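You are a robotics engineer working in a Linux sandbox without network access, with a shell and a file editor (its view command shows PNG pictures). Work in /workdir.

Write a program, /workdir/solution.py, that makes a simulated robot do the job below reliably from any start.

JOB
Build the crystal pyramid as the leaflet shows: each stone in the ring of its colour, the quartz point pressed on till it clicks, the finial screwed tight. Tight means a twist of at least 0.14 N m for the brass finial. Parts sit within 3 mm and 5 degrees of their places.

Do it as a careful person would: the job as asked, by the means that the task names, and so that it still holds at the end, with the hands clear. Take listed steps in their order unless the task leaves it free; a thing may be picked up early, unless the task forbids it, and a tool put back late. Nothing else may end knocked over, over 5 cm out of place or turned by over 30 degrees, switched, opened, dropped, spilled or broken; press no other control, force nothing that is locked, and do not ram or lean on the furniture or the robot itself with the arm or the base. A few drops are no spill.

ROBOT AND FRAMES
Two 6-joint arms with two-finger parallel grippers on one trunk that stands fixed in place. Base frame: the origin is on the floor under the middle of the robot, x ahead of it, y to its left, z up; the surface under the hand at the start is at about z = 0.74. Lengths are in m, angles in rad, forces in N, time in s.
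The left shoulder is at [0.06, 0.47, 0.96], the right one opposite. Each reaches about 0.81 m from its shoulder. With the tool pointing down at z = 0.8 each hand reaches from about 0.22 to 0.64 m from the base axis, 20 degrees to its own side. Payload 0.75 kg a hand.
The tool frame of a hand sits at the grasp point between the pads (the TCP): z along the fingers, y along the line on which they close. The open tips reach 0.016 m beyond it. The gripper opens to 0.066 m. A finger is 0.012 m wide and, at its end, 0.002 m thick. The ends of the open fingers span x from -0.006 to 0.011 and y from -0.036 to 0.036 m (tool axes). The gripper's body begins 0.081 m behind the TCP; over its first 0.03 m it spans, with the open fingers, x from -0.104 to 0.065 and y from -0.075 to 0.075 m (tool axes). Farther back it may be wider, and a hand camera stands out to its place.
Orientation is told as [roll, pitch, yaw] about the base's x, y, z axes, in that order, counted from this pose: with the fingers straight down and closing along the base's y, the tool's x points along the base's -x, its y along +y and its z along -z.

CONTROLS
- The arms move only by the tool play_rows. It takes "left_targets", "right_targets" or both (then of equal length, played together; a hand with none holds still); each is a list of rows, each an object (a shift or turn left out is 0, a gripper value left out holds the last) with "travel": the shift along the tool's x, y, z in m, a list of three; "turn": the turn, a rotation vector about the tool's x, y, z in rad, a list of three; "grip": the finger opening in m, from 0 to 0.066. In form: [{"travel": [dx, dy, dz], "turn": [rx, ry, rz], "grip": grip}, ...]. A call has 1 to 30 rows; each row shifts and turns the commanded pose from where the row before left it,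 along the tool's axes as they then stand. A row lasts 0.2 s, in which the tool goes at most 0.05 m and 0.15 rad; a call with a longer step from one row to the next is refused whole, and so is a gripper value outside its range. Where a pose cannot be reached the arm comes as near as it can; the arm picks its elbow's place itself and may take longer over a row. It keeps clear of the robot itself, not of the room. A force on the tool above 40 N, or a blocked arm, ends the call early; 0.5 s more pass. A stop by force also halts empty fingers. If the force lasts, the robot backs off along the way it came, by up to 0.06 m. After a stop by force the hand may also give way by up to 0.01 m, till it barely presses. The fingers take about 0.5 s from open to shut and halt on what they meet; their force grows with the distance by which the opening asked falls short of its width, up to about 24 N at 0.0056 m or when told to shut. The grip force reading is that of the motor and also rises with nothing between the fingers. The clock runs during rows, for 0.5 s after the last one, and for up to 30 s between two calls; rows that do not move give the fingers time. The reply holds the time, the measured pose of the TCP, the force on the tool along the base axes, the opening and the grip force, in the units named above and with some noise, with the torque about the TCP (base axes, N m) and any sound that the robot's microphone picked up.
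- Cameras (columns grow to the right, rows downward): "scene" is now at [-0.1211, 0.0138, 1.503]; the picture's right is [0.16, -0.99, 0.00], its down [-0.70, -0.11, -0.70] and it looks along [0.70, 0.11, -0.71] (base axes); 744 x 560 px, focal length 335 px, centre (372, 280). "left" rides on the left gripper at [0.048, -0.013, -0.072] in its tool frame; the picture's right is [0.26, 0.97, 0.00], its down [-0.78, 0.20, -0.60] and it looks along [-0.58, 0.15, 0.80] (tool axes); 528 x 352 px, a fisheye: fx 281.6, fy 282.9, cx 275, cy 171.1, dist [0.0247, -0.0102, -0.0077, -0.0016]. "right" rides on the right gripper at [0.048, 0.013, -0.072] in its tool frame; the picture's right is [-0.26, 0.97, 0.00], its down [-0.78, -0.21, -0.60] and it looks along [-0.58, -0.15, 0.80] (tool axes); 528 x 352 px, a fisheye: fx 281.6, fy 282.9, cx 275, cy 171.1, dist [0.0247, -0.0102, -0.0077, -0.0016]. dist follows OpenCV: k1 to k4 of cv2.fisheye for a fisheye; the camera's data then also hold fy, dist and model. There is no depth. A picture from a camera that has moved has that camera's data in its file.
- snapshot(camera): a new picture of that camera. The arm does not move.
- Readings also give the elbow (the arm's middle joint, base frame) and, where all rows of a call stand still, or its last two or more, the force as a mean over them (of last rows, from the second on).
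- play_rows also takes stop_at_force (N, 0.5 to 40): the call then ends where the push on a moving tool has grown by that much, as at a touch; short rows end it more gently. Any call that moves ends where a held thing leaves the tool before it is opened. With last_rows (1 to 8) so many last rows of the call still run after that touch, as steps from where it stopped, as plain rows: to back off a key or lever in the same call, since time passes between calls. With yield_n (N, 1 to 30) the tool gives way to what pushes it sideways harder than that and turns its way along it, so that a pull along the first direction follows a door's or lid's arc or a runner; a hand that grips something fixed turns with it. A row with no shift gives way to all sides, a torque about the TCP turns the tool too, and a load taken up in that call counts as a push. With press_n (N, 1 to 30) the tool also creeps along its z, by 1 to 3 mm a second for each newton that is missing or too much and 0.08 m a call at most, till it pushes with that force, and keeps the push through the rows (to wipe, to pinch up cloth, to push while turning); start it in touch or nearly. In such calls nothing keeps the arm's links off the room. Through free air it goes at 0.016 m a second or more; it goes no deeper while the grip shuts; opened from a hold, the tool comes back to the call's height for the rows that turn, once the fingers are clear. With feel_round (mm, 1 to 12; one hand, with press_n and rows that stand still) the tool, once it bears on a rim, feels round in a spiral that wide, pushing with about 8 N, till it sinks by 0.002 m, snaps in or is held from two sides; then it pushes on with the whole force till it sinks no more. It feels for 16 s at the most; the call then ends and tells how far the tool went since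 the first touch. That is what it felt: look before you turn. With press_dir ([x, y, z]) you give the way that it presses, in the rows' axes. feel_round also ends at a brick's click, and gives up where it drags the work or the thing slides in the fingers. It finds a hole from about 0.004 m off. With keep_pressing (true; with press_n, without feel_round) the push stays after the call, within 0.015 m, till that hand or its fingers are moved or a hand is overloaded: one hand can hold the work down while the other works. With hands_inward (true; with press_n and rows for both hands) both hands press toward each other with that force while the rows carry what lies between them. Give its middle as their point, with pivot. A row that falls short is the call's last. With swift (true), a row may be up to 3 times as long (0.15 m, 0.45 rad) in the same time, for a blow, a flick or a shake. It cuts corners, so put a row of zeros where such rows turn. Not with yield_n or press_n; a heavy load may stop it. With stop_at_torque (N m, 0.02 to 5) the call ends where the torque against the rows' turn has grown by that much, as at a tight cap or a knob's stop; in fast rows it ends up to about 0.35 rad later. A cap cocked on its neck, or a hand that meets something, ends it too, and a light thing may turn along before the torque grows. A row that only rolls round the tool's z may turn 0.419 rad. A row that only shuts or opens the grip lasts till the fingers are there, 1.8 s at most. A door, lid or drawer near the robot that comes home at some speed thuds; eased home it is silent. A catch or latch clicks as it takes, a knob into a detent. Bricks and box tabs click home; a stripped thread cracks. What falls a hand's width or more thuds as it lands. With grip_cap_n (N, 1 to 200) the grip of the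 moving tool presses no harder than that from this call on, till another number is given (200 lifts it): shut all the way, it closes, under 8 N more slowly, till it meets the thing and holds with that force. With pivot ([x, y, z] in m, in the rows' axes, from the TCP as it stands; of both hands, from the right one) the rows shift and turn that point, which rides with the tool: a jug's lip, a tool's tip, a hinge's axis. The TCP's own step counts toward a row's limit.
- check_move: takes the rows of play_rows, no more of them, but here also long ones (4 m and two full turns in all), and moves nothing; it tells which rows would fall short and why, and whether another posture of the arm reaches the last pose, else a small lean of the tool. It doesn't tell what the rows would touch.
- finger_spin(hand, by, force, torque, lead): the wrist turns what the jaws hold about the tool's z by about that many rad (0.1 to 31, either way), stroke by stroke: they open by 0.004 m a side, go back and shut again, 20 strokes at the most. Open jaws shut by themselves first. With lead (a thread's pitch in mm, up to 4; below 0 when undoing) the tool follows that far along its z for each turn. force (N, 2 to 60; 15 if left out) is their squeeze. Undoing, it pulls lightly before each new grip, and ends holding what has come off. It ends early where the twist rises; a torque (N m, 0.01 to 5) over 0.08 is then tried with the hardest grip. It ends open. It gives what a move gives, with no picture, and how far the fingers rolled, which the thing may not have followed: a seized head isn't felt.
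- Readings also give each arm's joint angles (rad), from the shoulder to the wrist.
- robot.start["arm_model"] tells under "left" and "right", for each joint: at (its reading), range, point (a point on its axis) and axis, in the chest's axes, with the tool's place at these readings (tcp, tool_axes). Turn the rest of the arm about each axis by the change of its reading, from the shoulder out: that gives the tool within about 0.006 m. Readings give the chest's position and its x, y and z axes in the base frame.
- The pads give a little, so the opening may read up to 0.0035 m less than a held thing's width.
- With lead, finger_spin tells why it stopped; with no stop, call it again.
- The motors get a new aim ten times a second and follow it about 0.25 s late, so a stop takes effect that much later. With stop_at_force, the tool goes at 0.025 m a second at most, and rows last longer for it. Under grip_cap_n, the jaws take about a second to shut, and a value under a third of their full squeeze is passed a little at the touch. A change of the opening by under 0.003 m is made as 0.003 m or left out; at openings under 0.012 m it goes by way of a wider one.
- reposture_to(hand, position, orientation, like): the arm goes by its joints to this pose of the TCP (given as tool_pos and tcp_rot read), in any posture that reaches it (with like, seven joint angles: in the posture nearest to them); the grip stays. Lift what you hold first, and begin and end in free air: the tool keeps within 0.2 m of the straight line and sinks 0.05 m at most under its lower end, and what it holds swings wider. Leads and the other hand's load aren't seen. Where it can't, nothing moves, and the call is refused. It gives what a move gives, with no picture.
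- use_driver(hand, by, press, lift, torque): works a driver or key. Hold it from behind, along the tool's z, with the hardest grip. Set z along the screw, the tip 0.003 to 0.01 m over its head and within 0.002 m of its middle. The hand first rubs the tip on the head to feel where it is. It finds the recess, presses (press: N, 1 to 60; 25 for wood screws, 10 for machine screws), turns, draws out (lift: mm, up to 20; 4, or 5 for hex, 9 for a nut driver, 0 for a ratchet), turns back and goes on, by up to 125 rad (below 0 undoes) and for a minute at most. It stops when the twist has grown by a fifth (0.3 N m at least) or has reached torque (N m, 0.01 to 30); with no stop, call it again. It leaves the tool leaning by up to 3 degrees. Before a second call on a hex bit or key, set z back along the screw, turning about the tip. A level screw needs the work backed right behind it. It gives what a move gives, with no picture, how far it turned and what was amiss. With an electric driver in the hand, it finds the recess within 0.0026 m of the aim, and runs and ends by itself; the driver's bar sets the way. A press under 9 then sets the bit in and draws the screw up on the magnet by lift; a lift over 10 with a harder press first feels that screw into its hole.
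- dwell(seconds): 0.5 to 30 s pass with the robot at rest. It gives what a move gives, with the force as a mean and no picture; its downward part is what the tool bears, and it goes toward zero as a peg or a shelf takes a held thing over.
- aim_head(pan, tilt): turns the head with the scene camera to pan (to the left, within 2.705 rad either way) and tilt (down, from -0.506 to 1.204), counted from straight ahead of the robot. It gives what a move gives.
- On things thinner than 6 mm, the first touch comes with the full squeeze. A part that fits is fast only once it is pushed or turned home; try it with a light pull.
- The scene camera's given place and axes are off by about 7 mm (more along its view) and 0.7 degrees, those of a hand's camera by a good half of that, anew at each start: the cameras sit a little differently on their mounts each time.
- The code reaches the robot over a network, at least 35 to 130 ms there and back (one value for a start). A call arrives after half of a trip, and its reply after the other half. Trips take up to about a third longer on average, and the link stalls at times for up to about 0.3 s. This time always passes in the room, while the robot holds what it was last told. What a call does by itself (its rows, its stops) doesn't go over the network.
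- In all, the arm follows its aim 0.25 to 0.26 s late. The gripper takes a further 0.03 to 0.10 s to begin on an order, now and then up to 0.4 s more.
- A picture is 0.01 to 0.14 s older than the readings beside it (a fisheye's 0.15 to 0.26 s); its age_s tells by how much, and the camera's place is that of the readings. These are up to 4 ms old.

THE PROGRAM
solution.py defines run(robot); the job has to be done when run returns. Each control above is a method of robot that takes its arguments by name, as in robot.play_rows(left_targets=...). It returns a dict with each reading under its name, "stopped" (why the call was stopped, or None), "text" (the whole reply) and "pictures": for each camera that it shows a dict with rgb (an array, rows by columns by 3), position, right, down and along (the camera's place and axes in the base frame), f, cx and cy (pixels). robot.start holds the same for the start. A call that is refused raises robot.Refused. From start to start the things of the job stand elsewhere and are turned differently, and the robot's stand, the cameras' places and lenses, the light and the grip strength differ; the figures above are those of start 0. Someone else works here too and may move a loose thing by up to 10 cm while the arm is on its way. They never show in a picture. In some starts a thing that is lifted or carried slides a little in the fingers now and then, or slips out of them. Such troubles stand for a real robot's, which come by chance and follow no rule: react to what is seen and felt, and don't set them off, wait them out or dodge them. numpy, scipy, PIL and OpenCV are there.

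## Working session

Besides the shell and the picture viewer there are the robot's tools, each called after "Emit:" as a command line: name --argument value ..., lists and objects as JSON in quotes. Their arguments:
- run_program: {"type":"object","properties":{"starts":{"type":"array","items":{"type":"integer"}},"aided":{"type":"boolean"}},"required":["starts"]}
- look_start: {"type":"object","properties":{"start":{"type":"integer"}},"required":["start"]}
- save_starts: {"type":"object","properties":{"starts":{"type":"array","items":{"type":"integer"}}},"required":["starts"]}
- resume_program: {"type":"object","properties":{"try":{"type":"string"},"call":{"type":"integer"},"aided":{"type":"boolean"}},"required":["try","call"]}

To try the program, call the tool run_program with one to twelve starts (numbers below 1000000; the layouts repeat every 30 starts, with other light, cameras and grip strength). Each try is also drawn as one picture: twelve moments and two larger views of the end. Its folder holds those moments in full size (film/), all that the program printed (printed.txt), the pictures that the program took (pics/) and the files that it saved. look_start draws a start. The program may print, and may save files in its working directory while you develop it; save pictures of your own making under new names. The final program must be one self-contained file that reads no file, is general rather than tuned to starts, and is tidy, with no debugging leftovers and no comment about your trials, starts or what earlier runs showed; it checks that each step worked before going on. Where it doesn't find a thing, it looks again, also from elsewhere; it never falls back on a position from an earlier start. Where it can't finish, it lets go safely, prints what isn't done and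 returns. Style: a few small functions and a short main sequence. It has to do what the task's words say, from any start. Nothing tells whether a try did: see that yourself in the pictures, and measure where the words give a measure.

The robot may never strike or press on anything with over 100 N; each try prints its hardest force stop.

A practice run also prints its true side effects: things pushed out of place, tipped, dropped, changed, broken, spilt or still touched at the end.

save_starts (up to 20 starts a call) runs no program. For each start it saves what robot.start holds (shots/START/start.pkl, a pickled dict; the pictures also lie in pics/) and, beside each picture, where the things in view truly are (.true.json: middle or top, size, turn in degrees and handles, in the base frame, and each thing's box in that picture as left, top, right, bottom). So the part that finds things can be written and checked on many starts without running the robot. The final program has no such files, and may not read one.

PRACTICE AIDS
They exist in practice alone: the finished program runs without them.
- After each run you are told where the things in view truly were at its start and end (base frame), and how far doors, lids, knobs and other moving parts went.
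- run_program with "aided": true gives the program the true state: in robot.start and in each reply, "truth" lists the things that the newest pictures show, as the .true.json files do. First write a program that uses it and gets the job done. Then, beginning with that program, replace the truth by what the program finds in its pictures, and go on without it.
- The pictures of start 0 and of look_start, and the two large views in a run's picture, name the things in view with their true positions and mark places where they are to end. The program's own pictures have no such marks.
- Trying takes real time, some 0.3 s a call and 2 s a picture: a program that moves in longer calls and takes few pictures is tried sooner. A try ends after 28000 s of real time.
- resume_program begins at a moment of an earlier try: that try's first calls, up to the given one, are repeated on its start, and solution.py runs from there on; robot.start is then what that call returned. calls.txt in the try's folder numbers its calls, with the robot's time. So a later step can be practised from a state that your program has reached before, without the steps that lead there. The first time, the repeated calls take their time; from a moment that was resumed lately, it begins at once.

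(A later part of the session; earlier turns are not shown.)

```bash
cd /workdir; cat src/i_plan.py src/j_moves.py src/k_job.py; cat dev/trace.py dev/build.py
```

```text
# ---------------------------------------------------------------------------------------------- planning

SPARE = 0.014
Plan = collections.namedtuple('Plan', 'cost arm grasp goal')


class Space:
    """The obstacles about a hand with some opening."""

    def __init__(self, clouds, opening):
        self.points, self.blocks = np.concatenate(clouds), hand_blocks(opening)
        self.owners = np.repeat(np.arange(len(clouds)), [len(cloud) for cloud in clouds])

    def gaps(self, pose):
        """The gap between the hand and each obstacle, the table last, up to 0.03."""
        local, gaps = carry(inv(pose), self.points), np.full(self.owners[-1] + 2, 0.03)
        near = (np.abs(local - (-0.02, 0, -0.12)) < (0.12, 0.11, 0.17)).all(1)
        np.minimum.at(gaps, self.owners[near], gaps_to_blocks(self.blocks, local[near]))
        gaps[-1] = min(carry(pose, HAND_CORNERS)[:, 2].min() - TABLE, 0.03)
        return gaps

    def strain(self, arm, pose, rise):
        """How awkward it is to come down to a pose from some height: tight, tilted or at the end of the reach."""
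        if abs(pose[2, 1]) > 0.2 or pose[2, 2] > -0.45:
            return np.inf
        slack = min(arm.slack(pose), arm.slack(raised(pose, rise)) + 0.1)
        if slack < 0.15:
            return np.inf
        gaps = np.minimum(self.gaps(pose), self.gaps(raised(pose, 0.025)))
        return np.inf if gaps.min() < 0.0015 else (0.006 / gaps - 0.2).sum() + 0.3 / slack + 5 * (1 + pose[2, 2])


def height_of(part):
    return part.shape.skin[:, 2].max()


def grasps(bench, arm, part):
    """For each grip of a part, its easiest turn: the strain, the grip and the tool pose in the part's frame."""
    space, own = Space(bench.obstacles(part), part.width + SPARE), part.shape.skin
    for grip in part.grips:
        if gaps_to_blocks(space.blocks[4:], carry(inv(grip), own)).min() > 0.004:
            options = [turn @ grip for turn in turns(part.order)]
            strains = [space.strain(arm, part.pose @ grasp, height_of(part) + 0.02) + shunning(part, part.pose @ grasp) for grasp in options]
            if min(strains) < np.inf:
                yield min(strains), grip, options[int(np.argmin(strains))]


def shunning(part, pose):
    """The extra strain of tool poses like those with which the part has given trouble."""
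    return sum(1.5 * np.exp(-norm(screw(inv(old) @ pose) * (10, 10, 10, 2, 2, 2)) ** 2) for old in part.shunned)


def best_plan(bench, arm, part, options, goal, facing=None):
    """The easiest of the grasps with which a part can also be brought to a goal; the camera likes to face a place."""
    space, best = Space(bench.obstacles(part), part.width + SPARE / 2), Plan(np.inf, arm, None, None)
    for cost, grip, grasp in sorted(options, key=lambda option: option[0]):
        for turn in turns(part.order) if cost < best.cost else []:
            tool = goal @ turn @ grip
            total = cost + space.strain(arm, tool, part.depth + 0.04) + shunning(part, tool)
            if facing is not None:
                total += 0.4 + 4 * (facing - tool[:3, 3])[:2] @ tool[:2, 0]
            best = min(best, Plan(total, arm, grasp, tool @ inv(grasp)), key=lambda plan: plan.cost)
    return best


def seating_plan(bench, part):
    goal = bench.plinth.pose @ part.seat
    plans = [best_plan(bench, arm, part, grasps(bench, arm, part), goal, bench.plinth.pose[:3, 3]) for arm in bench.arms]
    return min(plans, key=lambda plan: plan.cost)


def free_spots(bench, arm, part, reserved=()):
    """Resting poses for a part with room about them, within reach of an arm and handy for the left one, best first."""
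    floor, spots = Floor(bench.mat, bench.obstacles(part) + list(reserved)), []
    places, size = slab_points(0.22, 0.66, -0.4, 0.56, TABLE, 0.012), np.abs(part.shape.skin[:, :2]).max()
    left, own = (norm((places - shoulder(side))[:, :2], axis=1) - part.pinch[1] for side in (1, arm.side))
    costs = norm(places - part.pose[:3, 3], axis=1) + 8 * (np.maximum(left - 0.48, 0) + np.maximum(own - 0.54, 0) + np.maximum(0.32 - left, 0))
    for turn in turns(1 if part.order > 4 else 4, np.pi / 2):
        room = floor.room(places, carry(turn, slab_points(-size, size, -size, size, 0)))
        spots += [(costs[k] + 0.02 / min(room[k], 0.05), frame(places[k]) @ turn) for k in np.flatnonzero(room > 0.016)]
    chosen = []
    for cost, spot in sorted(spots, key=lambda pair: pair[0])[:300]:
        if all(norm(spot[:2] - other[:2]) > 0.04 for _, other in chosen):
            chosen.append((cost, spot))
    return chosen[:5]


def ferry_plan(bench, part, reserved=()):
    """The easiest way to stand a part somewhere handier."""
    plans = [Plan(np.inf, None, None, None)]
    for arm in bench.arms:
        options = list(grasps(bench, arm, part))
        for cost, spot in free_spots(bench, arm, part, reserved) if options else []:
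            plan = best_plan(bench, arm, part, options, spot)
            plans.append(plan._replace(cost=plan.cost + 2 * cost))
    return min(plans, key=lambda plan: plan.cost)


def sliding_routes(bench):
    """Ways to slide the plinth into easy reach of the left arm, best first: the poses passed and the parts in the way."""
    floor, routes = Floor(bench.mat, [bench.clutter, bench.rack.skin]), []
    start, yaw, edge = bench.plinth.pose[:3, 3], heading(bench.plinth.pose[:, 0]), PLINTH.marks[:96:2, :3]
    loose = [(part, part.skin[::5]) for part in bench.parts if not part.fitted and part.pose is not None]
    ends, margins = slab_points(0.26, 0.54, -0.05, 0.4, TABLE, 0.01), np.r_[0.02 * np.linspace(0, 1, 14) ** 0.5, 0.028]
    reaches = norm((ends - shoulder(1))[:, :2], axis=1)
    for end_yaw in (yaw, np.round(yaw / (np.pi / 2)) * np.pi / 2):
        rooms = floor.room(ends, carry(yawed(end_yaw), edge))
        for k, share in itertools.product(np.flatnonzero((np.abs(reaches - 0.44) < 0.05) & (rooms > 0.016)), (0.5, 0.75, 1)):
            via = start + (ends[k] - start) * (share, 1 - share, 0)
            places = np.r_[np.linspace(start, via, 8), np.linspace(via, ends[k], 8)[1:]]
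            route = [yawed(np.interp(n, (1, 8), (yaw, end_yaw)), place) for n, place in enumerate(places)]
            gaps = floor.gaps[floor.cells(np.array([carry(pose, edge) for pose in route]))].min(1)
            if gaps.min() >= min(gaps[0] - 0.001, 0.012):
                back = inv(route)[:, :2]
                blocking = [part for part, points in loose
                            if (np.abs(back[..., :3] @ points.T + back[..., 3:]).max(1).min(1) < 0.092 + margins).any()]
                cost = norm(np.diff(places, axis=0), axis=1).sum() + 0.1 * len(blocking) + 0.1 * abs(end_yaw - yaw)
                routes.append((cost + 4 * max(reaches[k] - 0.42, 0) + 0.003 / rooms[k], route, blocking))
    return [route[1:] for route in sorted(routes, key=lambda route: route[0])]


def sliding_grasp(bench, arm, route, blocking):
    """The easiest grip on the plinth's rim that lasts along a route, or None."""
    plinth = bench.plinth
    space, options = Space(bench.obstacles(plinth, *blocking), plinth.width + SPARE / 2), []
    for turn, grip in itertools.product(turns(4), plinth.grips):
        if all(arm.slack(pose @ turn @ grip) > 0.15 for pose in route):
            strains = [space.strain(arm, pose @ turn @ grip, 0.04) for pose in route[::3]]
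            options.append((np.mean(strains) + shunning(plinth, route[0] @ turn @ grip), turn @ grip))
    cost, grasp = min(options, key=lambda pair: pair[0], default=(np.inf, None))
    return grasp if cost < np.inf else None


# ---------------------------------------------------------------------------------------------- moving things

def travel(bench, arm, goal, opening=None):
    """Goes up, across and down to a pose, as low as the things on the way allow."""
    space = Space(bench.obstacles(arm.load), max(opening or 0, arm.opening))
    tree, lowest = KDTree(space.points), carry(arm.hold, arm.load.shape.skin[::3]) if arm.load else PAD[None, :3, 3]

    def free(pose):
        points = carry(pose, lowest)
        return min(space.gaps(pose).min(), tree.query(points)[0].min(), points[:, 2].min() - TABLE) > 0.022

    for level in np.arange(0.78, 1.14, 0.015):
        up, over = (arm.within_reach(raised(pose, max(level - pose[2, 3], 0))) for pose in (arm.pose, goal))
        if all(free(arm.pose_at(joints)) for joints in arm.arc(arm.joints_for(up), arm.joints_for(over))):
            break
    else:
        raise Trouble('there is no free way')
    if level > arm.pose[2, 3]:
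        arm.glide(up)
    arm.sweep(over, opening)
    if level > goal[2, 3]:
        arm.settle(over, 0.003)
        arm.glide(goal)


def park(bench, arm):
    if norm(arm.pose[:3, 3] - arm.rest_pose()[:3, 3]) > 0.04:
        travel(bench, arm, arm.rest_pose())


def call_up(bench, arm):
    """Makes room for one arm by parking the other."""
    park(bench, bench.arms[arm is bench.arms[0]])


def look_from(bench, arm, pose):
    call_up(bench, arm)
    travel(bench, arm, pose, None if arm.load else OPEN)
    return arm.picture()


def above(bench, arm, part, pose):
    """The lowest pose over a given one at which the open hand is clear of a part and of all else."""
    space, pose = Space(bench.obstacles(), OPEN), raised(pose, part.skin[:, 2].max() + 0.025 - (pose @ PAD)[2, 3])
    while space.gaps(pose).min() < 0.015:
        pose = raised(pose, 0.01)
    return arm.within_reach(pose)


def pick(bench, arm, part, grasp):
    """Looks at a part from close by, and takes hold of it."""
    planned = part.pose @ grasp
    bench.spot(part, look_from(bench, arm, above(bench, arm, part, planned)))
    goal = part.pose @ grasp
    if norm(screw(inv(planned) @ goal) * (1, 1, 1, 0.06, 0.06, 0.06)) > 0.012:
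        raise Trouble(f'the {part.name} has moved')
    part.shunned.append(goal)
    arm.grip(part.width + SPARE)
    arm.settle(arm.within_reach(raised(goal, arm.pose[2, 3] - goal[2, 3])), 0.0015)
    arm.glide(raised(goal, 0.008), 0.006, stop_at_force=15)
    arm.glide(goal, 0.004)
    arm.settle(goal, 0.0012)
    arm.grip(0)
    if not -0.0045 < arm.opening - part.width < 0.004:
        raise Trouble(f'the {part.name} is not in the fingers')
    hold = inv(arm.pose) @ part.pose
    arm.load, arm.hold = part, frame((0, -carry(hold @ grasp, PAD[:3, 3])[1], 0)) @ hold
    part.shunned.pop()


def check_load(bench, arm):
    """Sees how the held part sits in the fingers, and gives the picture."""
    part, picture = arm.load, arm.picture()
    spread = [0.002, 0.0005, 0.002, 0.1 if part.pinch[1] else 0.02, 0.06, 0.02]
    pose, quality, _ = fit([picture], part.shape, part.pose, spread, bench.things(part), (14, 10, 6, 4, 3, 2, 2), inv(arm.hold) @ PAD)
    if quality > 0.4:
        part.pose, arm.hold = pose, inv(arm.pose) @ pose
    return picture


def lift(bench, arm):
    arm.glide(raised(arm.pose, 0.02), 0.004)
    check_load(bench, arm)


def let_go(arm):
    part, arm.load = arm.load, None
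    arm.grip(part.width + SPARE)
    arm.glide(arm.within_reach(raised(arm.pose, part.skin[:, 2].max() + 0.02 - (arm.pose @ PAD)[2, 3])), 0.008)


def set_down(bench, arm, goal):
    """Stands the held part on the table."""
    part = arm.load
    travel(bench, arm, raised(goal, 0.025) @ inv(arm.hold))
    check_load(bench, arm)
    arm.glide(raised(goal, 0.006) @ inv(arm.hold), 0.006)
    arm.steer(between(arm.pose, raised(goal, -0.002) @ inv(arm.hold), 0.003), stop_at_force=6)
    part.pose = upright(part.pose)
    let_go(arm)


def ferry(bench, part, reserved=()):
    plan = ferry_plan(bench, part, reserved)
    if plan.cost == np.inf:
        raise Trouble(f'the {part.name} cannot be reached')
    pick(bench, plan.arm, part, plan.grasp)
    lift(bench, plan.arm)
    set_down(bench, plan.arm, plan.goal)


def line_up(bench, arm, place):
    """Brings the held part just over its seat, given in the plinth's frame. Gives the tool's pose with the part home."""
    for gap in (0.01, 0.004):
        home = bench.spot_plinth(check_load(bench, arm)) @ place @ inv(arm.hold)
        arm.settle(raised(home, arm_depth(arm) + gap), 0.15 * gap)
    return home


def arm_depth(arm):
    return arm.load.depth


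def press(arm, force, rows=1, **options):
    arm.play([arm.sent] * rows, press_n=force, press_dir=(-arm.pose[2, :3]).tolist(), **options)


def insert(bench, arm, goal):
    """Puts the held part into or onto its mate, feeling for the hole if need be."""
    part, place = arm.load, inv(bench.plinth.pose) @ goal
    travel(bench, arm, raised(goal, part.depth + 0.02) @ inv(arm.hold))
    for _ in range(3):
        home = line_up(bench, arm, place)
        arm.steer(between(arm.pose, raised(home, -0.006), 0.003), stop_at_force=8)
        if arm.pose[2, 3] - home[2, 3] > part.depth - 0.004:
            press(arm, 8, feel_round=4)
        if arm.pose[2, 3] - home[2, 3] < part.depth - 0.004:
            return home
        arm.glide(raised(home, part.depth + 0.015), 0.005)
    raise Trouble(f'the {part.name} does not go home')


# ---------------------------------------------------------------------------------------------- the job

def calibrate(bench, arms, count):
    """Shows the plinth to each hand's camera from several sides, and works out the arms' errors. Gives the pictures."""
    taken = []
    for arm in arms:
        views = most_unlike(arm, clear_views(bench, arm, carry(bench.plinth.pose, CENTRE * MM), (0.915, 0.98)), count)
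        pictures = [look_from(bench, arm, view) for view in views]
        if arm.mat is None:
            arm.mount, arm.mat = find_mount(arm, pictures), mat_colour(pictures)
            for picture in pictures:
                picture.mount = arm.mount
                picture.classify(arm.mat)
        taken += [(arm, picture) for picture in pictures]
    bench.plinth_poses.append(bench.plinth.pose)
    unused = list(taken)
    for _ in range(3):
        for arm, picture in list(unused):
            picture.pose = arm.pose_at(picture.joints) @ arm.mount
            pose, quality, information = find_plinth(picture, bench.plinth.pose, bench.things(bench.plinth))
            if quality > 0.65:
                bench.sightings.append((arm, picture.joints, len(bench.plinth_poses) - 1, inv(picture.pose) @ pose, information))
                unused.remove((arm, picture))
        bench.set_plinth(solve_offsets(bench.arms, bench.sightings, bench.plinth_poses)[-1])
    for arm, picture in taken:
        picture.pose = arm.pose_at(picture.joints) @ arm.mount
    return [picture for _, picture in taken]


def clear_views(bench, arm, target, heights):
    space = Space(bench.obstacles(), OPEN)
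    return [view for view in views_of(arm, target, heights) if space.gaps(view).min() > 0.025]


def look_around(bench):
    """Pictures of the whole table from both hands and from the head."""
    pictures = []
    for arm in bench.arms:
        for x, y in ((0.3, 0.36), (0.6, 0.38), (0.58, 0.1), (0.3, 0.1)):
            pictures += [look_from(bench, arm, view) for view in clear_views(bench, arm, np.array([x, y * arm.side, TABLE]), (1.0,))[:1]]
        park(bench, arm)
    return pictures + [bench.head_picture()]


def get_bearings(bench):
    """Calibrates the arms and the head on the plinth, and finds everything on the table."""
    for arm in bench.arms:
        arm.reposture(arm.joints_for(arm.rest_pose()))
    bench.robot.aim_head(pan=0.05, tilt=0.9)
    head = bench.head_picture()
    bench.set_plinth(bench.find(bench.plinth, [head])[1])
    rough = bench.plinth.pose
    bench.map_table([head])
    pictures = calibrate(bench, bench.arms[::-1], 7)
    bench.head_error = bench.plinth.pose @ inv(fit([head], PLINTH, rough, [0.01] * 5 + [0.02], radii=(3, 2, 2))[0])
    pictures += look_around(bench)
    bench.rack.pose = upright(bench.find(bench.rack, pictures, shape=FULL_RACK)[1])
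    for part, slot in zip([part for part in bench.parts if part.width == 0.012], RACK_SLOTS):
        part.pose = bench.rack.pose @ frame(np.array(slot) * MM)
    for part in sorted(bench.parts, key=lambda part: (part.order > 4, part.shape in (DISC, QUARTZ))):
        if part.pose is None:
            part.pose = upright(bench.find(part, pictures)[1])
    bench.map_table(pictures)


def draw_plinth_near(bench):
    """Clears a way and slides the plinth to where the left arm reaches all over it."""
    arm, plinth = bench.arms[0], bench.plinth
    if norm((plinth.pose[:3, 3] - shoulder(1))[:2]) < 0.44:
        return
    for route, blocking in sliding_routes(bench)[:40]:
        grasp = sliding_grasp(bench, arm, route, blocking)
        if grasp is not None:
            break
    for part in blocking:
        ferry(bench, part, [carry(pose, PLINTH.skin) for pose in route])
    pick(bench, arm, plinth, grasp)
    arm.steer([step for before, after in zip(route, route[1:]) for step in between(before @ inv(arm.hold), after @ inv(arm.hold), 0.008)])
    bench.set_plinth(plinth.pose)
    let_go(arm)
    bench.spot(plinth, look_from(bench, arm, clear_views(bench, arm, carry(plinth.pose, CENTRE * MM), (0.92,))[0]))
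    calibrate(bench, [arm], 6)


def fit_part(bench, part):
    plan = seating_plan(bench, part)
    if plan.cost == np.inf:
        ferry(bench, part)
        plan = seating_plan(bench, part)
    if plan.cost == np.inf:
        raise Trouble('no plan')
    arm = plan.arm
    pick(bench, arm, part, plan.grasp)
    lift(bench, arm)
    insert(bench, arm, plan.goal)
    if part.shape is QUARTZ:
        press(arm, 26, 20)
    if part.shape is FINIAL:
        arm.note(bench.robot.finger_spin(hand=arm.name, by=31, force=20, torque=0.2, lead=1.0))
        arm.note(bench.robot.finger_spin(hand=arm.name, by=31, force=20, torque=0.2, lead=1.0))
        arm.adrift = True
    part.fitted = True
    let_go(arm)
    bench.set_plinth(bench.plinth.pose)
    arm.grip(OPEN)
    arm.picture()


def run(robot):
    bench = Bench(robot)
    get_bearings(bench)
    draw_plinth_near(bench)
    for part in bench.parts:
        for _ in range(2):
            try:
                fit_part(bench, part)
                break
            except Trouble as trouble:
                print(trouble)
                if part.pose is None or any(arm.load for arm in bench.arms):
                    return
                for arm in bench.arms:
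                    if arm.pose[2, 3] < 0.9:
                        arm.grip(part.width + SPARE)
                        arm.glide(arm.within_reach(raised(arm.pose, 0.1)))
    for arm in bench.arms:
        park(bench, arm)


# ---- development tracing (not part of the final program)
import pickle as _pk, time as _tm, traceback as _tb
np.set_printoptions(suppress=True, linewidth=250, precision=1)
_D = {'n': 0, 't': 0, 'depth': 0, 'pic': 0, 'bench': None}
def note(*a):
    with open('notes.txt', 'a') as f: print('%4d %5.0f' % (_D['n'], _D['t']), ' ' * _D['depth'], *[round(x, 2) if isinstance(x, float) else x for x in a], file=f)
def keep(*a):
    with open('keep.pkl', 'ab') as f: _pk.dump(a, f)
class _Log:
    def __init__(s, robot):
        s._r, s.start, s.Refused = robot, robot.start, robot.Refused
        s._put('start', {}, robot.start)
    def _put(s, name, kw, o):
        d = {k: v for k, v in o.items() if k != 'pictures'}; _D['t'] = d.get('t', _D['t'])
        with open('log.pkl', 'ab') as f: _pk.dump((_D['n'], name, kw, d), f)
    def __getattr__(s, name):
        def call(**kw):
            o = getattr(s._r, name)(**kw); _D['n'] += 1; s._put(name, kw, o)
            odd = {k: v for k, v in o.items() if not k.startswith(('left_', 'right_', 'chest', 'head pan')) and k not in ('t', 'text', 'pictures', 'truth') and v}
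            opts = {k: v for k, v in kw.items() if k in ('press_n', 'feel_round', 'stop_at_force', 'by')}
            if odd and name != 'snapshot' or 'press_n' in opts: note('>', name, opts, odd)
            return o
        return call
def _short(x):
    if isinstance(x, (Part, Arm)): return x.name
    if isinstance(x, Plan): return 'plan(%.1f %s %s)' % (x.cost, x.arm and x.arm.name, None if x.grasp is None else round(np.degrees(np.arccos(-x.grasp[2, 2]))))
    if isinstance(x, np.ndarray) and x.shape == (4, 4): return str(np.round(x[:3, 3] * 1e3).astype(int))
    if isinstance(x, (bool, str)): return str(x)
    return ''
def _wrap(name):
    f = globals()[name]
    def g(*a, **k):
        quiet = name.endswith('plan')
        if not quiet: note(name, *[s for s in map(_short, a) if s])
        _D['depth'] += 1
        try: r = f(*a, **k)
        except Trouble as e:
            if not hasattr(e, 'told'): note('TROUBLE', e); e.told = 1
            raise
        finally: _D['depth'] -= 1
        if quiet: note(name, _short(r))
        return r
    globals()[name] = g
for _n in TRACED:
    if _n in globals(): _wrap(_n)
_NAMES = {id(v): k for k, v in list(globals().items()) if isinstance(v, Shape)}; _NAMES.update({id(v): k for k, v in STONE.items()})
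_fit, _picture, _settle, _steer, _grip, _binit = fit, Arm.picture, Arm.settle, Arm.steer, Arm.grip, Bench.__init__
def fit(pictures, shape, pose, spread, others=(), *a, **k):
    r = _fit(pictures, shape, pose, spread, others, *a, **k); p = pictures[0]
    if len(pictures) == 1 and hasattr(p, 'number') and id(shape) in _NAMES:
        keep('fit', p.number, _NAMES[id(shape)], pose, r[0], r[1], p.pose, [(_NAMES[id(o.shape)], o.pose) for o in others])
        if p.number == _D['pic']: note('fit', '#%d' % p.number, _NAMES[id(shape)], 'q%.2f' % r[1], 'c%.2f' % colour_match(pictures, shape, r[0], others), screw(inv(pose) @ r[0]) * 1e3)
    return r
def _pic(s):
    p = _picture(s); _D['pic'] += 1; p.number = _D['pic']; keep('pic', p.number, _D['n'], s.side, p.pose, s.mount, s.opening, s.mat, s.joints); return p
def _set(s, goal, *a, **k):
    n = _D['n']; r = _settle(s, goal, *a, **k)
    if not a or a[0] < 0.0013: note('settled', _D['n'] - n, (s.pose @ PAD - goal @ PAD)[:3, 3] * 1e3, screw(inv(goal) @ s.pose)[3:] * 1e3)
    return r
def _st(s, path, **k):
    r = _steer(s, path, **k)
    if k and (r or k.get('stop_at_force', 99) < 15): note('steered', k, 'left', (s.pose @ PAD - path[-1] @ PAD)[:3, 3] * 1e3, 'z', (s.load.pose[2, 3] - TABLE) * 1e3 if s.load else '', np.array(s.reply[s.name + '_ft_force']))
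    return r
def _gr(s, o, *a, **k):
    r = _grip(s, o, *a, **k)
    if o == 0: note('grip', s.opening * 1e3, s.reply[s.name + '_gripper_force'])
    return r
def _bi(s, robot): _binit(s, robot); _D['bench'] = s
Arm.picture, Arm.settle, Arm.steer, Arm.grip, Bench.__init__ = _pic, _set, _st, _gr, _bi
_press = press
def press(arm, *a, **k):
    before = arm.pose; r = _press(arm, *a, **k); note('pressed', (arm.pose - before)[:3, 3] * 1e3, 'z', (arm.load.pose[2, 3] - TABLE) * 1e3 if arm.load else '', np.array(arm.reply[arm.name + '_ft_force'])); return r
def _state():
    b = _D['bench']
    return dict(bench={k: v for k, v in b.__dict__.items() if k not in ('robot', 'arms', 'plinth', 'rack', 'parts', 'sightings')},
                arms=[{k: v for k, v in a.__dict__.items() if k not in ('robot', 'reply', 'load')} for a in b.arms],
                parts=[{k: v for k, v in p.__dict__.items() if k not in ('shape', 'grips', 'stances')} for p in [b.plinth, b.rack] + b.parts],
                sightings=[(s[0].side, *s[1:]) for s in b.sightings])
def _checkpoint(name):
    f = globals()[name]
    def g(*a, **k): keep('state', _D['n'], name, _short(a[-1]), _state()); return f(*a, **k)
    globals()[name] = g
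for _n in ('fit_part', 'draw_plinth_near'): _checkpoint(_n)
_run = run
def run(robot):
    try: _run(_Log(robot))
    except Exception: note(_tb.format_exc()); print(_tb.format_exc()[-300:])
    note('END cpu', _tm.process_time())
import sys,glob
TRACED="\nTRACED = 'get_bearings calibrate look_around draw_plinth_near fit_part ferry pick lift set_down insert seating_plan ferry_plan recover look_for screw_tight click_home inspect'.split()\n"
def source(): return ''.join(open(f).read() for f in sorted(glob.glob('/workdir/src/*.py')))
def traced(extra=''): return source()+extra+TRACED+open('/workdir/dev/trace.py').read()
if __name__=='__main__':
    open('/workdir/solution.py','w').write((source() if sys.argv[1:]==['final'] else traced(''.join(open(f).read() for f in sys.argv[1:]))).rstrip()+'\n')
```

Emit:
run_program --starts '[39,30,37,35,44,36]'

```text
start 39: the program ran to its end; ended at 41 s after 20 calls; force stops 0; side effects: none; picture: runs/011_start39/film.png
truly, at the start (base frame, m): walnut plinth middle [0.377, 0.219, 0.753], turned -175.0 degrees; tall copper post middle [0.582, 0.365, 0.803], turned -90.0 degrees; tall copper post middle [0.582, 0.325, 0.803], turned -90.0 degrees; tall copper post middle [0.582, 0.285, 0.803], turned -90.0 degrees; tall copper post middle [0.582, 0.245, 0.803], turned -90.0 degrees; short copper post middle [0.538, 0.345, 0.778], turned -90.0 degrees; short copper post middle [0.538, 0.305, 0.778], turned -90.0 degrees; short copper post middle [0.538, 0.265, 0.778], turned -90.0 degrees; short copper post middle [0.538, 0.225, 0.778], turned -90.0 degrees; brass spindle middle [0.582, 0.205, 0.776], turned -90.0 degrees; black spiral disc middle [0.582, -0.042, 0.745], turned 99.0 degrees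; copper coil middle [0.574, 0.09, 0.752], turned -6.0 degrees; purple stone middle [0.619, 0.108, 0.755], turned 39.0 degrees; green stone middle [0.337, 0.353, 0.755], turned 47.0 degrees; blue stone middle [0.639, 0.237, 0.755], turned -100.0 degrees; pink stone middle [0.489, -0.075, 0.755], turned -122.0 degrees
truly, at the end (base frame, m): walnut plinth middle [0.377, 0.219, 0.753], turned -175.0 degrees; tall copper post middle [0.582, 0.365, 0.803], turned -90.0 degrees; tall copper post middle [0.582, 0.325, 0.803], turned -90.0 degrees; tall copper post middle [0.582, 0.285, 0.803], turned -90.0 degrees; tall copper post middle [0.582, 0.245, 0.803], turned -90.0 degrees; short copper post middle [0.538, 0.345, 0.778], turned -90.0 degrees; short copper post middle [0.538, 0.305, 0.778], turned -90.0 degrees; short copper post middle [0.538, 0.265, 0.778], turned -90.0 degrees; short copper post middle [0.538, 0.225, 0.778], turned -90.0 degrees; brass spindle middle [0.582, 0.205, 0.776], turned -90.0 degrees; black spiral disc middle [0.582, -0.042, 0.745], turned 99.0 degrees; copper coil middle [0.574, 0.09, 0.752], turned -6.0 degrees; purple stone middle [0.619, 0.108, 0.755], turned 39.0 degrees; green stone middle [0.337, 0.353, 0.755], turned 47.0 degrees; blue stone middle [0.639, 0.237, 0.755], turned -100.0 degrees; pink stone middle [0.489, -0.075, 0.755], turned -122.0 degrees
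n.py", line 1062, in travel
    arm.sweep(over, opening)
    ~~~~~~~~~^^^^^^^^^^^^^^^
  File "solution.py", line 691, in sweep
    raise Trouble(stopped)
<run_path>.Trouble: stopped in row 24 (left hand): the arm was blocked (forearm on something outside); the commanded pose is now the measured one

start 30: the program ran to its end; ended at 155 s after 58 calls; force stops 0; side effects: none; picture: runs/011_start30/film.png
truly, at the start (base frame, m): walnut plinth middle [0.395, 0.044, 0.753], turned -90.0 degrees; tall copper post middle [0.482, 0.365, 0.803], turned -90.0 degrees; tall copper post middle [0.482, 0.325, 0.803], turned -90.0 degrees; tall copper post middle [0.482, 0.285, 0.803], turned -90.0 degrees; tall copper post middle [0.482, 0.245, 0.803], turned -90.0 degrees; short copper post middle [0.438, 0.345, 0.778], turned -90.0 degrees; short copper post middle [0.438, 0.305, 0.778], turned -90.0 degrees; short copper post middle [0.438, 0.265, 0.778], turned -90.0 degrees; short copper post middle [0.438, 0.225, 0.778], turned -90.0 degrees; brass spindle middle [0.482, 0.205, 0.776], turned -90.0 degrees; black spiral disc middle [0.246, 0.113, 0.745], turned 10.0 degrees; copper coil middle [0.522, 0.162, 0.752], turned 11.0 degrees; purple stone middle [0.698, 0.287, 0.755], turned 57.0 degrees; green stone middle [0.519, 0.069, 0.755], turned 62.0 degrees; blue stone middle [0.213, 0.204, 0.755], turned -116.0 degrees; pink stone middle [0.255, 0.377, 0.755], turned 172.0 degrees
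truly, at the end (base frame, m): walnut plinth middle [0.395, 0.044, 0.753], turned -90.0 degrees; tall copper post middle [0.482, 0.325, 0.803], turned -90.0 degrees; tall copper post middle [0.482, 0.285, 0.803], turned -90.0 degrees; tall copper post middle [0.482, 0.245, 0.803], turned -90.0 degrees; short copper post middle [0.438, 0.345, 0.778], turned -90.0 degrees; short copper post middle [0.438, 0.265, 0.778], turned -90.0 degrees; short copper post middle [0.438, 0.225, 0.778], turned -90.0 degrees; brass spindle middle [0.482, 0.205, 0.776], turned -90.0 degrees; black spiral disc middle [0.217, 0.038, 0.745], turned 11.0 degrees; copper coil middle [0.522, 0.162, 0.752], turned 11.0 degrees; purple stone middle [0.698, 0.287, 0.755], turned 57.0 degrees; green stone middle [0.519, 0.069, 0.755], turned 62.0 degrees; blue stone middle [0.213, 0.204, 0.755], turned -116.0 degrees; pink stone middle [0.255, 0.377, 0.755], turned 172.0 degrees; copper tie frame middle [0.407, -0.304, 0.746], turned -10.0 degrees; pointed copper roof middle [0.338, -0.135, 0.778], turned -15.0 degrees
  pick(bench, plan.arm, part, plan.grasp)
    ~~~~^^^^^^^^^^^^^^^^^^^^^^^^^^^^^^^^^^^
  File "solution.py", line 1351, in g
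    try: r = f(*a, **k)
             ~^^^^^^^^^
  File "solution.py", line 1098, in pick
    raise Trouble(f'the {part.name} has moved')
<run_path>.Trouble: the disc has moved

start 37: the program ran to its end; ended at 394 s after 200 calls; force stops 1, the hardest at 40 N; side effects: none; picture: runs/011_start37/film.png
truly, at the start (base frame, m): walnut plinth middle [0.392, 0.057, 0.753], turned -92.0 degrees; tall copper post middle [0.482, 0.365, 0.803], turned -90.0 degrees; tall copper post middle [0.482, 0.325, 0.803], turned -90.0 degrees; tall copper post middle [0.482, 0.285, 0.803], turned -90.0 degrees; tall copper post middle [0.482, 0.245, 0.803], turned -90.0 degrees; short copper post middle [0.438, 0.345, 0.778], turned -90.0 degrees; short copper post middle [0.438, 0.305, 0.778], turned -90.0 degrees; short copper post middle [0.438, 0.265, 0.778], turned -90.0 degrees; short copper post middle [0.438, 0.225, 0.778], turned -90.0 degrees; brass spindle middle [0.482, 0.205, 0.776], turned -90.0 degrees; black spiral disc middle [0.215, 0.173, 0.745], turned 24.0 degrees; copper coil middle [0.396, 0.233, 0.752], turned -96.0 degrees; purple stone middle [0.552, 0.064, 0.755], turned 78.0 degrees; green stone middle [0.541, 0.245, 0.755], turned 164.0 degrees; blue stone middle [0.292, 0.266, 0.755], turned -77.0 degrees; pink stone middle [0.406, 0.464, 0.755], turned -128.0 degrees
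truly, at the end (base frame, m): walnut plinth middle [0.294, 0.107, 0.753], turned -89.0 degrees; tall copper post middle [0.482, 0.365, 0.803], turned -90.0 degrees; tall copper post middle [0.482, 0.325, 0.803], turned -90.0 degrees; tall copper post middle [0.482, 0.285, 0.803], turned -90.0 degrees; tall copper post middle [0.482, 0.245, 0.803], turned -90.0 degrees; short copper post middle [0.438, 0.345, 0.778], turned -90.0 degrees; short copper post middle [0.438, 0.305, 0.778], turned -90.0 degrees; short copper post middle [0.438, 0.265, 0.778], turned -90.0 degrees; short copper post middle [0.438, 0.225, 0.778], turned -90.0 degrees; brass spindle middle [0.294, 0.107, 0.78], turned 35.0 degrees; black spiral disc middle [0.348, 0.334, 0.745], turned -66.0 degrees; copper coil middle [0.294, 0.107, 0.778], turned 115.0 degrees; purple stone middle [0.552, 0.064, 0.755], turned 78.0 degrees; green stone middle [0.541, 0.245, 0.755], turned 164.0 degrees; blue stone middle [0.292, 0.266, 0.755], turned -77.0 degrees; pink stone middle [0.406, 0.464, 0.755], turned -128.0 degrees
the quartz point is not where it was

start 35: the program ran to its end; ended at 1350 s after 768 calls; force stops 0; side effects: none; picture: runs/011_start35/film.png
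truly, at the start (base frame, m): walnut plinth middle [0.436, 0.034, 0.753], turned 168.0 degrees; tall copper post middle [0.532, 0.365, 0.803], turned -90.0 degrees; tall copper post middle [0.532, 0.325, 0.803], turned -90.0 degrees; tall copper post middle [0.532, 0.285, 0.803], turned -90.0 degrees; tall copper post middle [0.532, 0.245, 0.803], turned -90.0 degrees; short copper post middle [0.488, 0.345, 0.778], turned -90.0 degrees; short copper post middle [0.488, 0.305, 0.778], turned -90.0 degrees; short copper post middle [0.488, 0.265, 0.778], turned -90.0 degrees; short copper post middle [0.488, 0.225, 0.778], turned -90.0 degrees; brass spindle middle [0.532, 0.205, 0.776], turned -90.0 degrees; black spiral disc middle [0.391, 0.267, 0.745], turned 8.0 degrees; copper coil middle [0.279, 0.057, 0.752], turned 142.0 degrees; purple stone middle [0.461, 0.489, 0.755], turned -96.0 degrees; green stone middle [0.595, 0.106, 0.755], turned 129.0 degrees; blue stone middle [0.364, 0.432, 0.755], turned -30.0 degrees; pink stone middle [0.324, 0.2, 0.755], turned 172.0 degrees
truly, at the end (base frame, m): walnut plinth middle [0.332, 0.111, 0.753], turned 177.0 degrees; tall copper post middle [0.29, 0.073, 0.806], turned -81.0 degrees; tall copper post middle [0.295, 0.153, 0.806], turned 142.0 degrees; tall copper post middle [0.375, 0.148, 0.806], turned 57.0 degrees; tall copper post middle [0.37, 0.068, 0.806], turned -15.0 degrees; short copper post middle [0.258, 0.043, 0.782], turned -150.0 degrees; short copper post middle [0.264, 0.187, 0.781], turned -38.0 degrees; short copper post middle [0.409, 0.178, 0.781], turned -139.0 degrees; short copper post middle [0.398, 0.033, 0.782], turned 165.0 degrees; black spiral disc middle [0.333, 0.11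, 0.771], turned 140.0 degrees; copper coil middle [0.333, 0.11, 0.788], turned 169.0 degrees; green stone middle [0.272, 0.113, 0.772], turned 162.0 degrees; blue stone middle [0.33, 0.051, 0.772], turned -48.0 degrees; pink stone middle [0.392, 0.107, 0.772], turned -50.0 degrees; copper tie frame middle [0.311, -0.017, 0.78], turned -103.0 degrees; pointed copper roof middle [0.332, 0.111, 0.888], turned -3.0 degrees
the coil has moved
the finial has moved
the finial has moved

start 44: the program ran to its end; ended at 160 s after 57 calls; force stops 0; side effects: none; picture: runs/011_start44/film.png
truly, at the start (base frame, m): walnut plinth middle [0.5, 0.163, 0.753], turned -3.0 degrees; tall copper post middle [0.532, 0.465, 0.803], turned -90.0 degrees; tall copper post middle [0.532, 0.425, 0.803], turned -90.0 degrees; tall copper post middle [0.532, 0.385, 0.803], turned -90.0 degrees; tall copper post middle [0.532, 0.345, 0.803], turned -90.0 degrees; short copper post middle [0.488, 0.445, 0.778], turned -90.0 degrees; short copper post middle [0.488, 0.405, 0.778], turned -90.0 degrees; short copper post middle [0.488, 0.365, 0.778], turned -90.0 degrees; short copper post middle [0.488, 0.325, 0.778], turned -90.0 degrees; brass spindle middle [0.532, 0.305, 0.776], turned -90.0 degrees; black spiral disc middle [0.332, 0.133, 0.745], turned -3.0 degrees; copper coil middle [0.37, 0.33, 0.752], turned 46.0 degrees; purple stone middle [0.326, 0.434, 0.755], turned -85.0 degrees; green stone middle [0.536, -0.003, 0.755], turned -70.0 degrees; blue stone middle [0.433, 0.456, 0.755], turned -163.0 degrees; pink stone middle [0.402, 0.397, 0.755], turned -24.0 degrees
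truly, at the end (base frame, m): walnut plinth middle [0.5, 0.163, 0.753], turned -3.0 degrees; tall copper post middle [0.532, 0.425, 0.803], turned -90.0 degrees; tall copper post middle [0.532, 0.385, 0.803], turned -90.0 degrees; tall copper post middle [0.532, 0.345, 0.803], turned -90.0 degrees; black spiral disc middle [0.343, 0.197, 0.745], turned -3.0 degrees; copper coil middle [0.37, 0.33, 0.752], turned 46.0 degrees; purple stone middle [0.326, 0.434, 0.755], turned -85.0 degrees; green stone middle [0.536, -0.003, 0.755], turned -70.0 degrees; blue stone middle [0.433, 0.456, 0.755], turned -163.0 degrees; pink stone middle [0.402, 0.397, 0.755], turned -24.0 degrees; copper tie frame middle [0.436, -0.21, 0.746], turned 176.0 degrees; pointed copper roof middle [0.33, -0.04, 0.778], turned 156.0 degrees; quartz point middle [0.582, 0.4, 0.763], turned -102.0 degrees; brass finial middle [0.432, 0.01, 0.754], turned -117.0 degrees; blue plug middle [0.432, -0.53, 0.744], turned -90.0 degrees; leaflet middle [0.746, 0.158, 0.873], turned -100.0 degrees
 bench.spot(part, look_from(bench, arm, above(bench, arm, part, planned)))
    ~~~~~~~~~~^^^^^^^^^^^^^^^^^^^^^^^^^^^^^^^^^^^^^^^^^^^^^^^^^^^^^^^^^^^^^^^
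  File "solution.py", line 859, in spot
    raise Trouble(f'the {part.name} is not where it was')
<run_path>.Trouble: the disc is not where it was

start 36: the program ran to its end; ended at 743 s after 391 calls; force stops 0; side effects: none; picture: runs/011_start36/film.png
truly, at the start (base frame, m): walnut plinth middle [0.457, -0.006, 0.753], turned -84.0 degrees; tall copper post middle [0.532, 0.365, 0.803], turned -90.0 degrees; tall copper post middle [0.532, 0.325, 0.803], turned -90.0 degrees; tall copper post middle [0.532, 0.285, 0.803], turned -90.0 degrees; tall copper post middle [0.532, 0.245, 0.803], turned -90.0 degrees; short copper post middle [0.488, 0.345, 0.778], turned -90.0 degrees; short copper post middle [0.488, 0.305, 0.778], turned -90.0 degrees; short copper post middle [0.488, 0.265, 0.778], turned -90.0 degrees; short copper post middle [0.488, 0.225, 0.778], turned -90.0 degrees; brass spindle middle [0.532, 0.205, 0.776], turned -90.0 degrees; black spiral disc middle [0.298, 0.015, 0.745], turned -35.0 degrees; copper coil middle [0.598, -0.081, 0.752], turned -42.0 degrees; purple stone middle [0.685, 0.244, 0.755], turned -124.0 degrees; green stone middle [0.335, 0.27, 0.755], turned 18.0 degrees; blue stone middle [0.38, 0.216, 0.755], turned -54.0 degrees; pink stone middle [0.581, 0.299, 0.755], turned -104.0 degrees
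truly, at the end (base frame, m): walnut plinth middle [0.328, 0.139, 0.753], turned -89.0 degrees; tall copper post middle [0.369, 0.1, 0.806], turned 40.0 degrees; tall copper post middle [0.289, 0.098, 0.806], turned -106.0 degrees; tall copper post middle [0.287, 0.178, 0.806], turned 161.0 degrees; tall copper post middle [0.367, 0.18, 0.806], turned 47.0 degrees; short copper post middle [0.488, 0.345, 0.778], turned -90.0 degrees; short copper post middle [0.488, 0.305, 0.778], turned -90.0 degrees; short copper post middle [0.488, 0.265, 0.778], turned -90.0 degrees; short copper post middle [0.488, 0.225, 0.778], turned -90.0 degrees; black spiral disc middle [0.328, 0.139, 0.771], turned -155.0 degrees; copper coil middle [0.328, 0.139, 0.788], turned -11.0 degrees; purple stone middle [0.685, 0.244, 0.755], turned -124.0 degrees; green stone middle [0.335, 0.27, 0.755], turned 18.0 degrees; blue stone middle [0.387, 0.144, 0.775], turned -135.0 degrees; pink stone middle [0.581, 0.299, 0.755], turned -104.0 degrees; copper tie frame middle [0.499, -0.233, 0.746], turned 26.0 degrees
stopped in row 7 (left hand): the held thing left the tool; the commanded pose is now the measured one
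```

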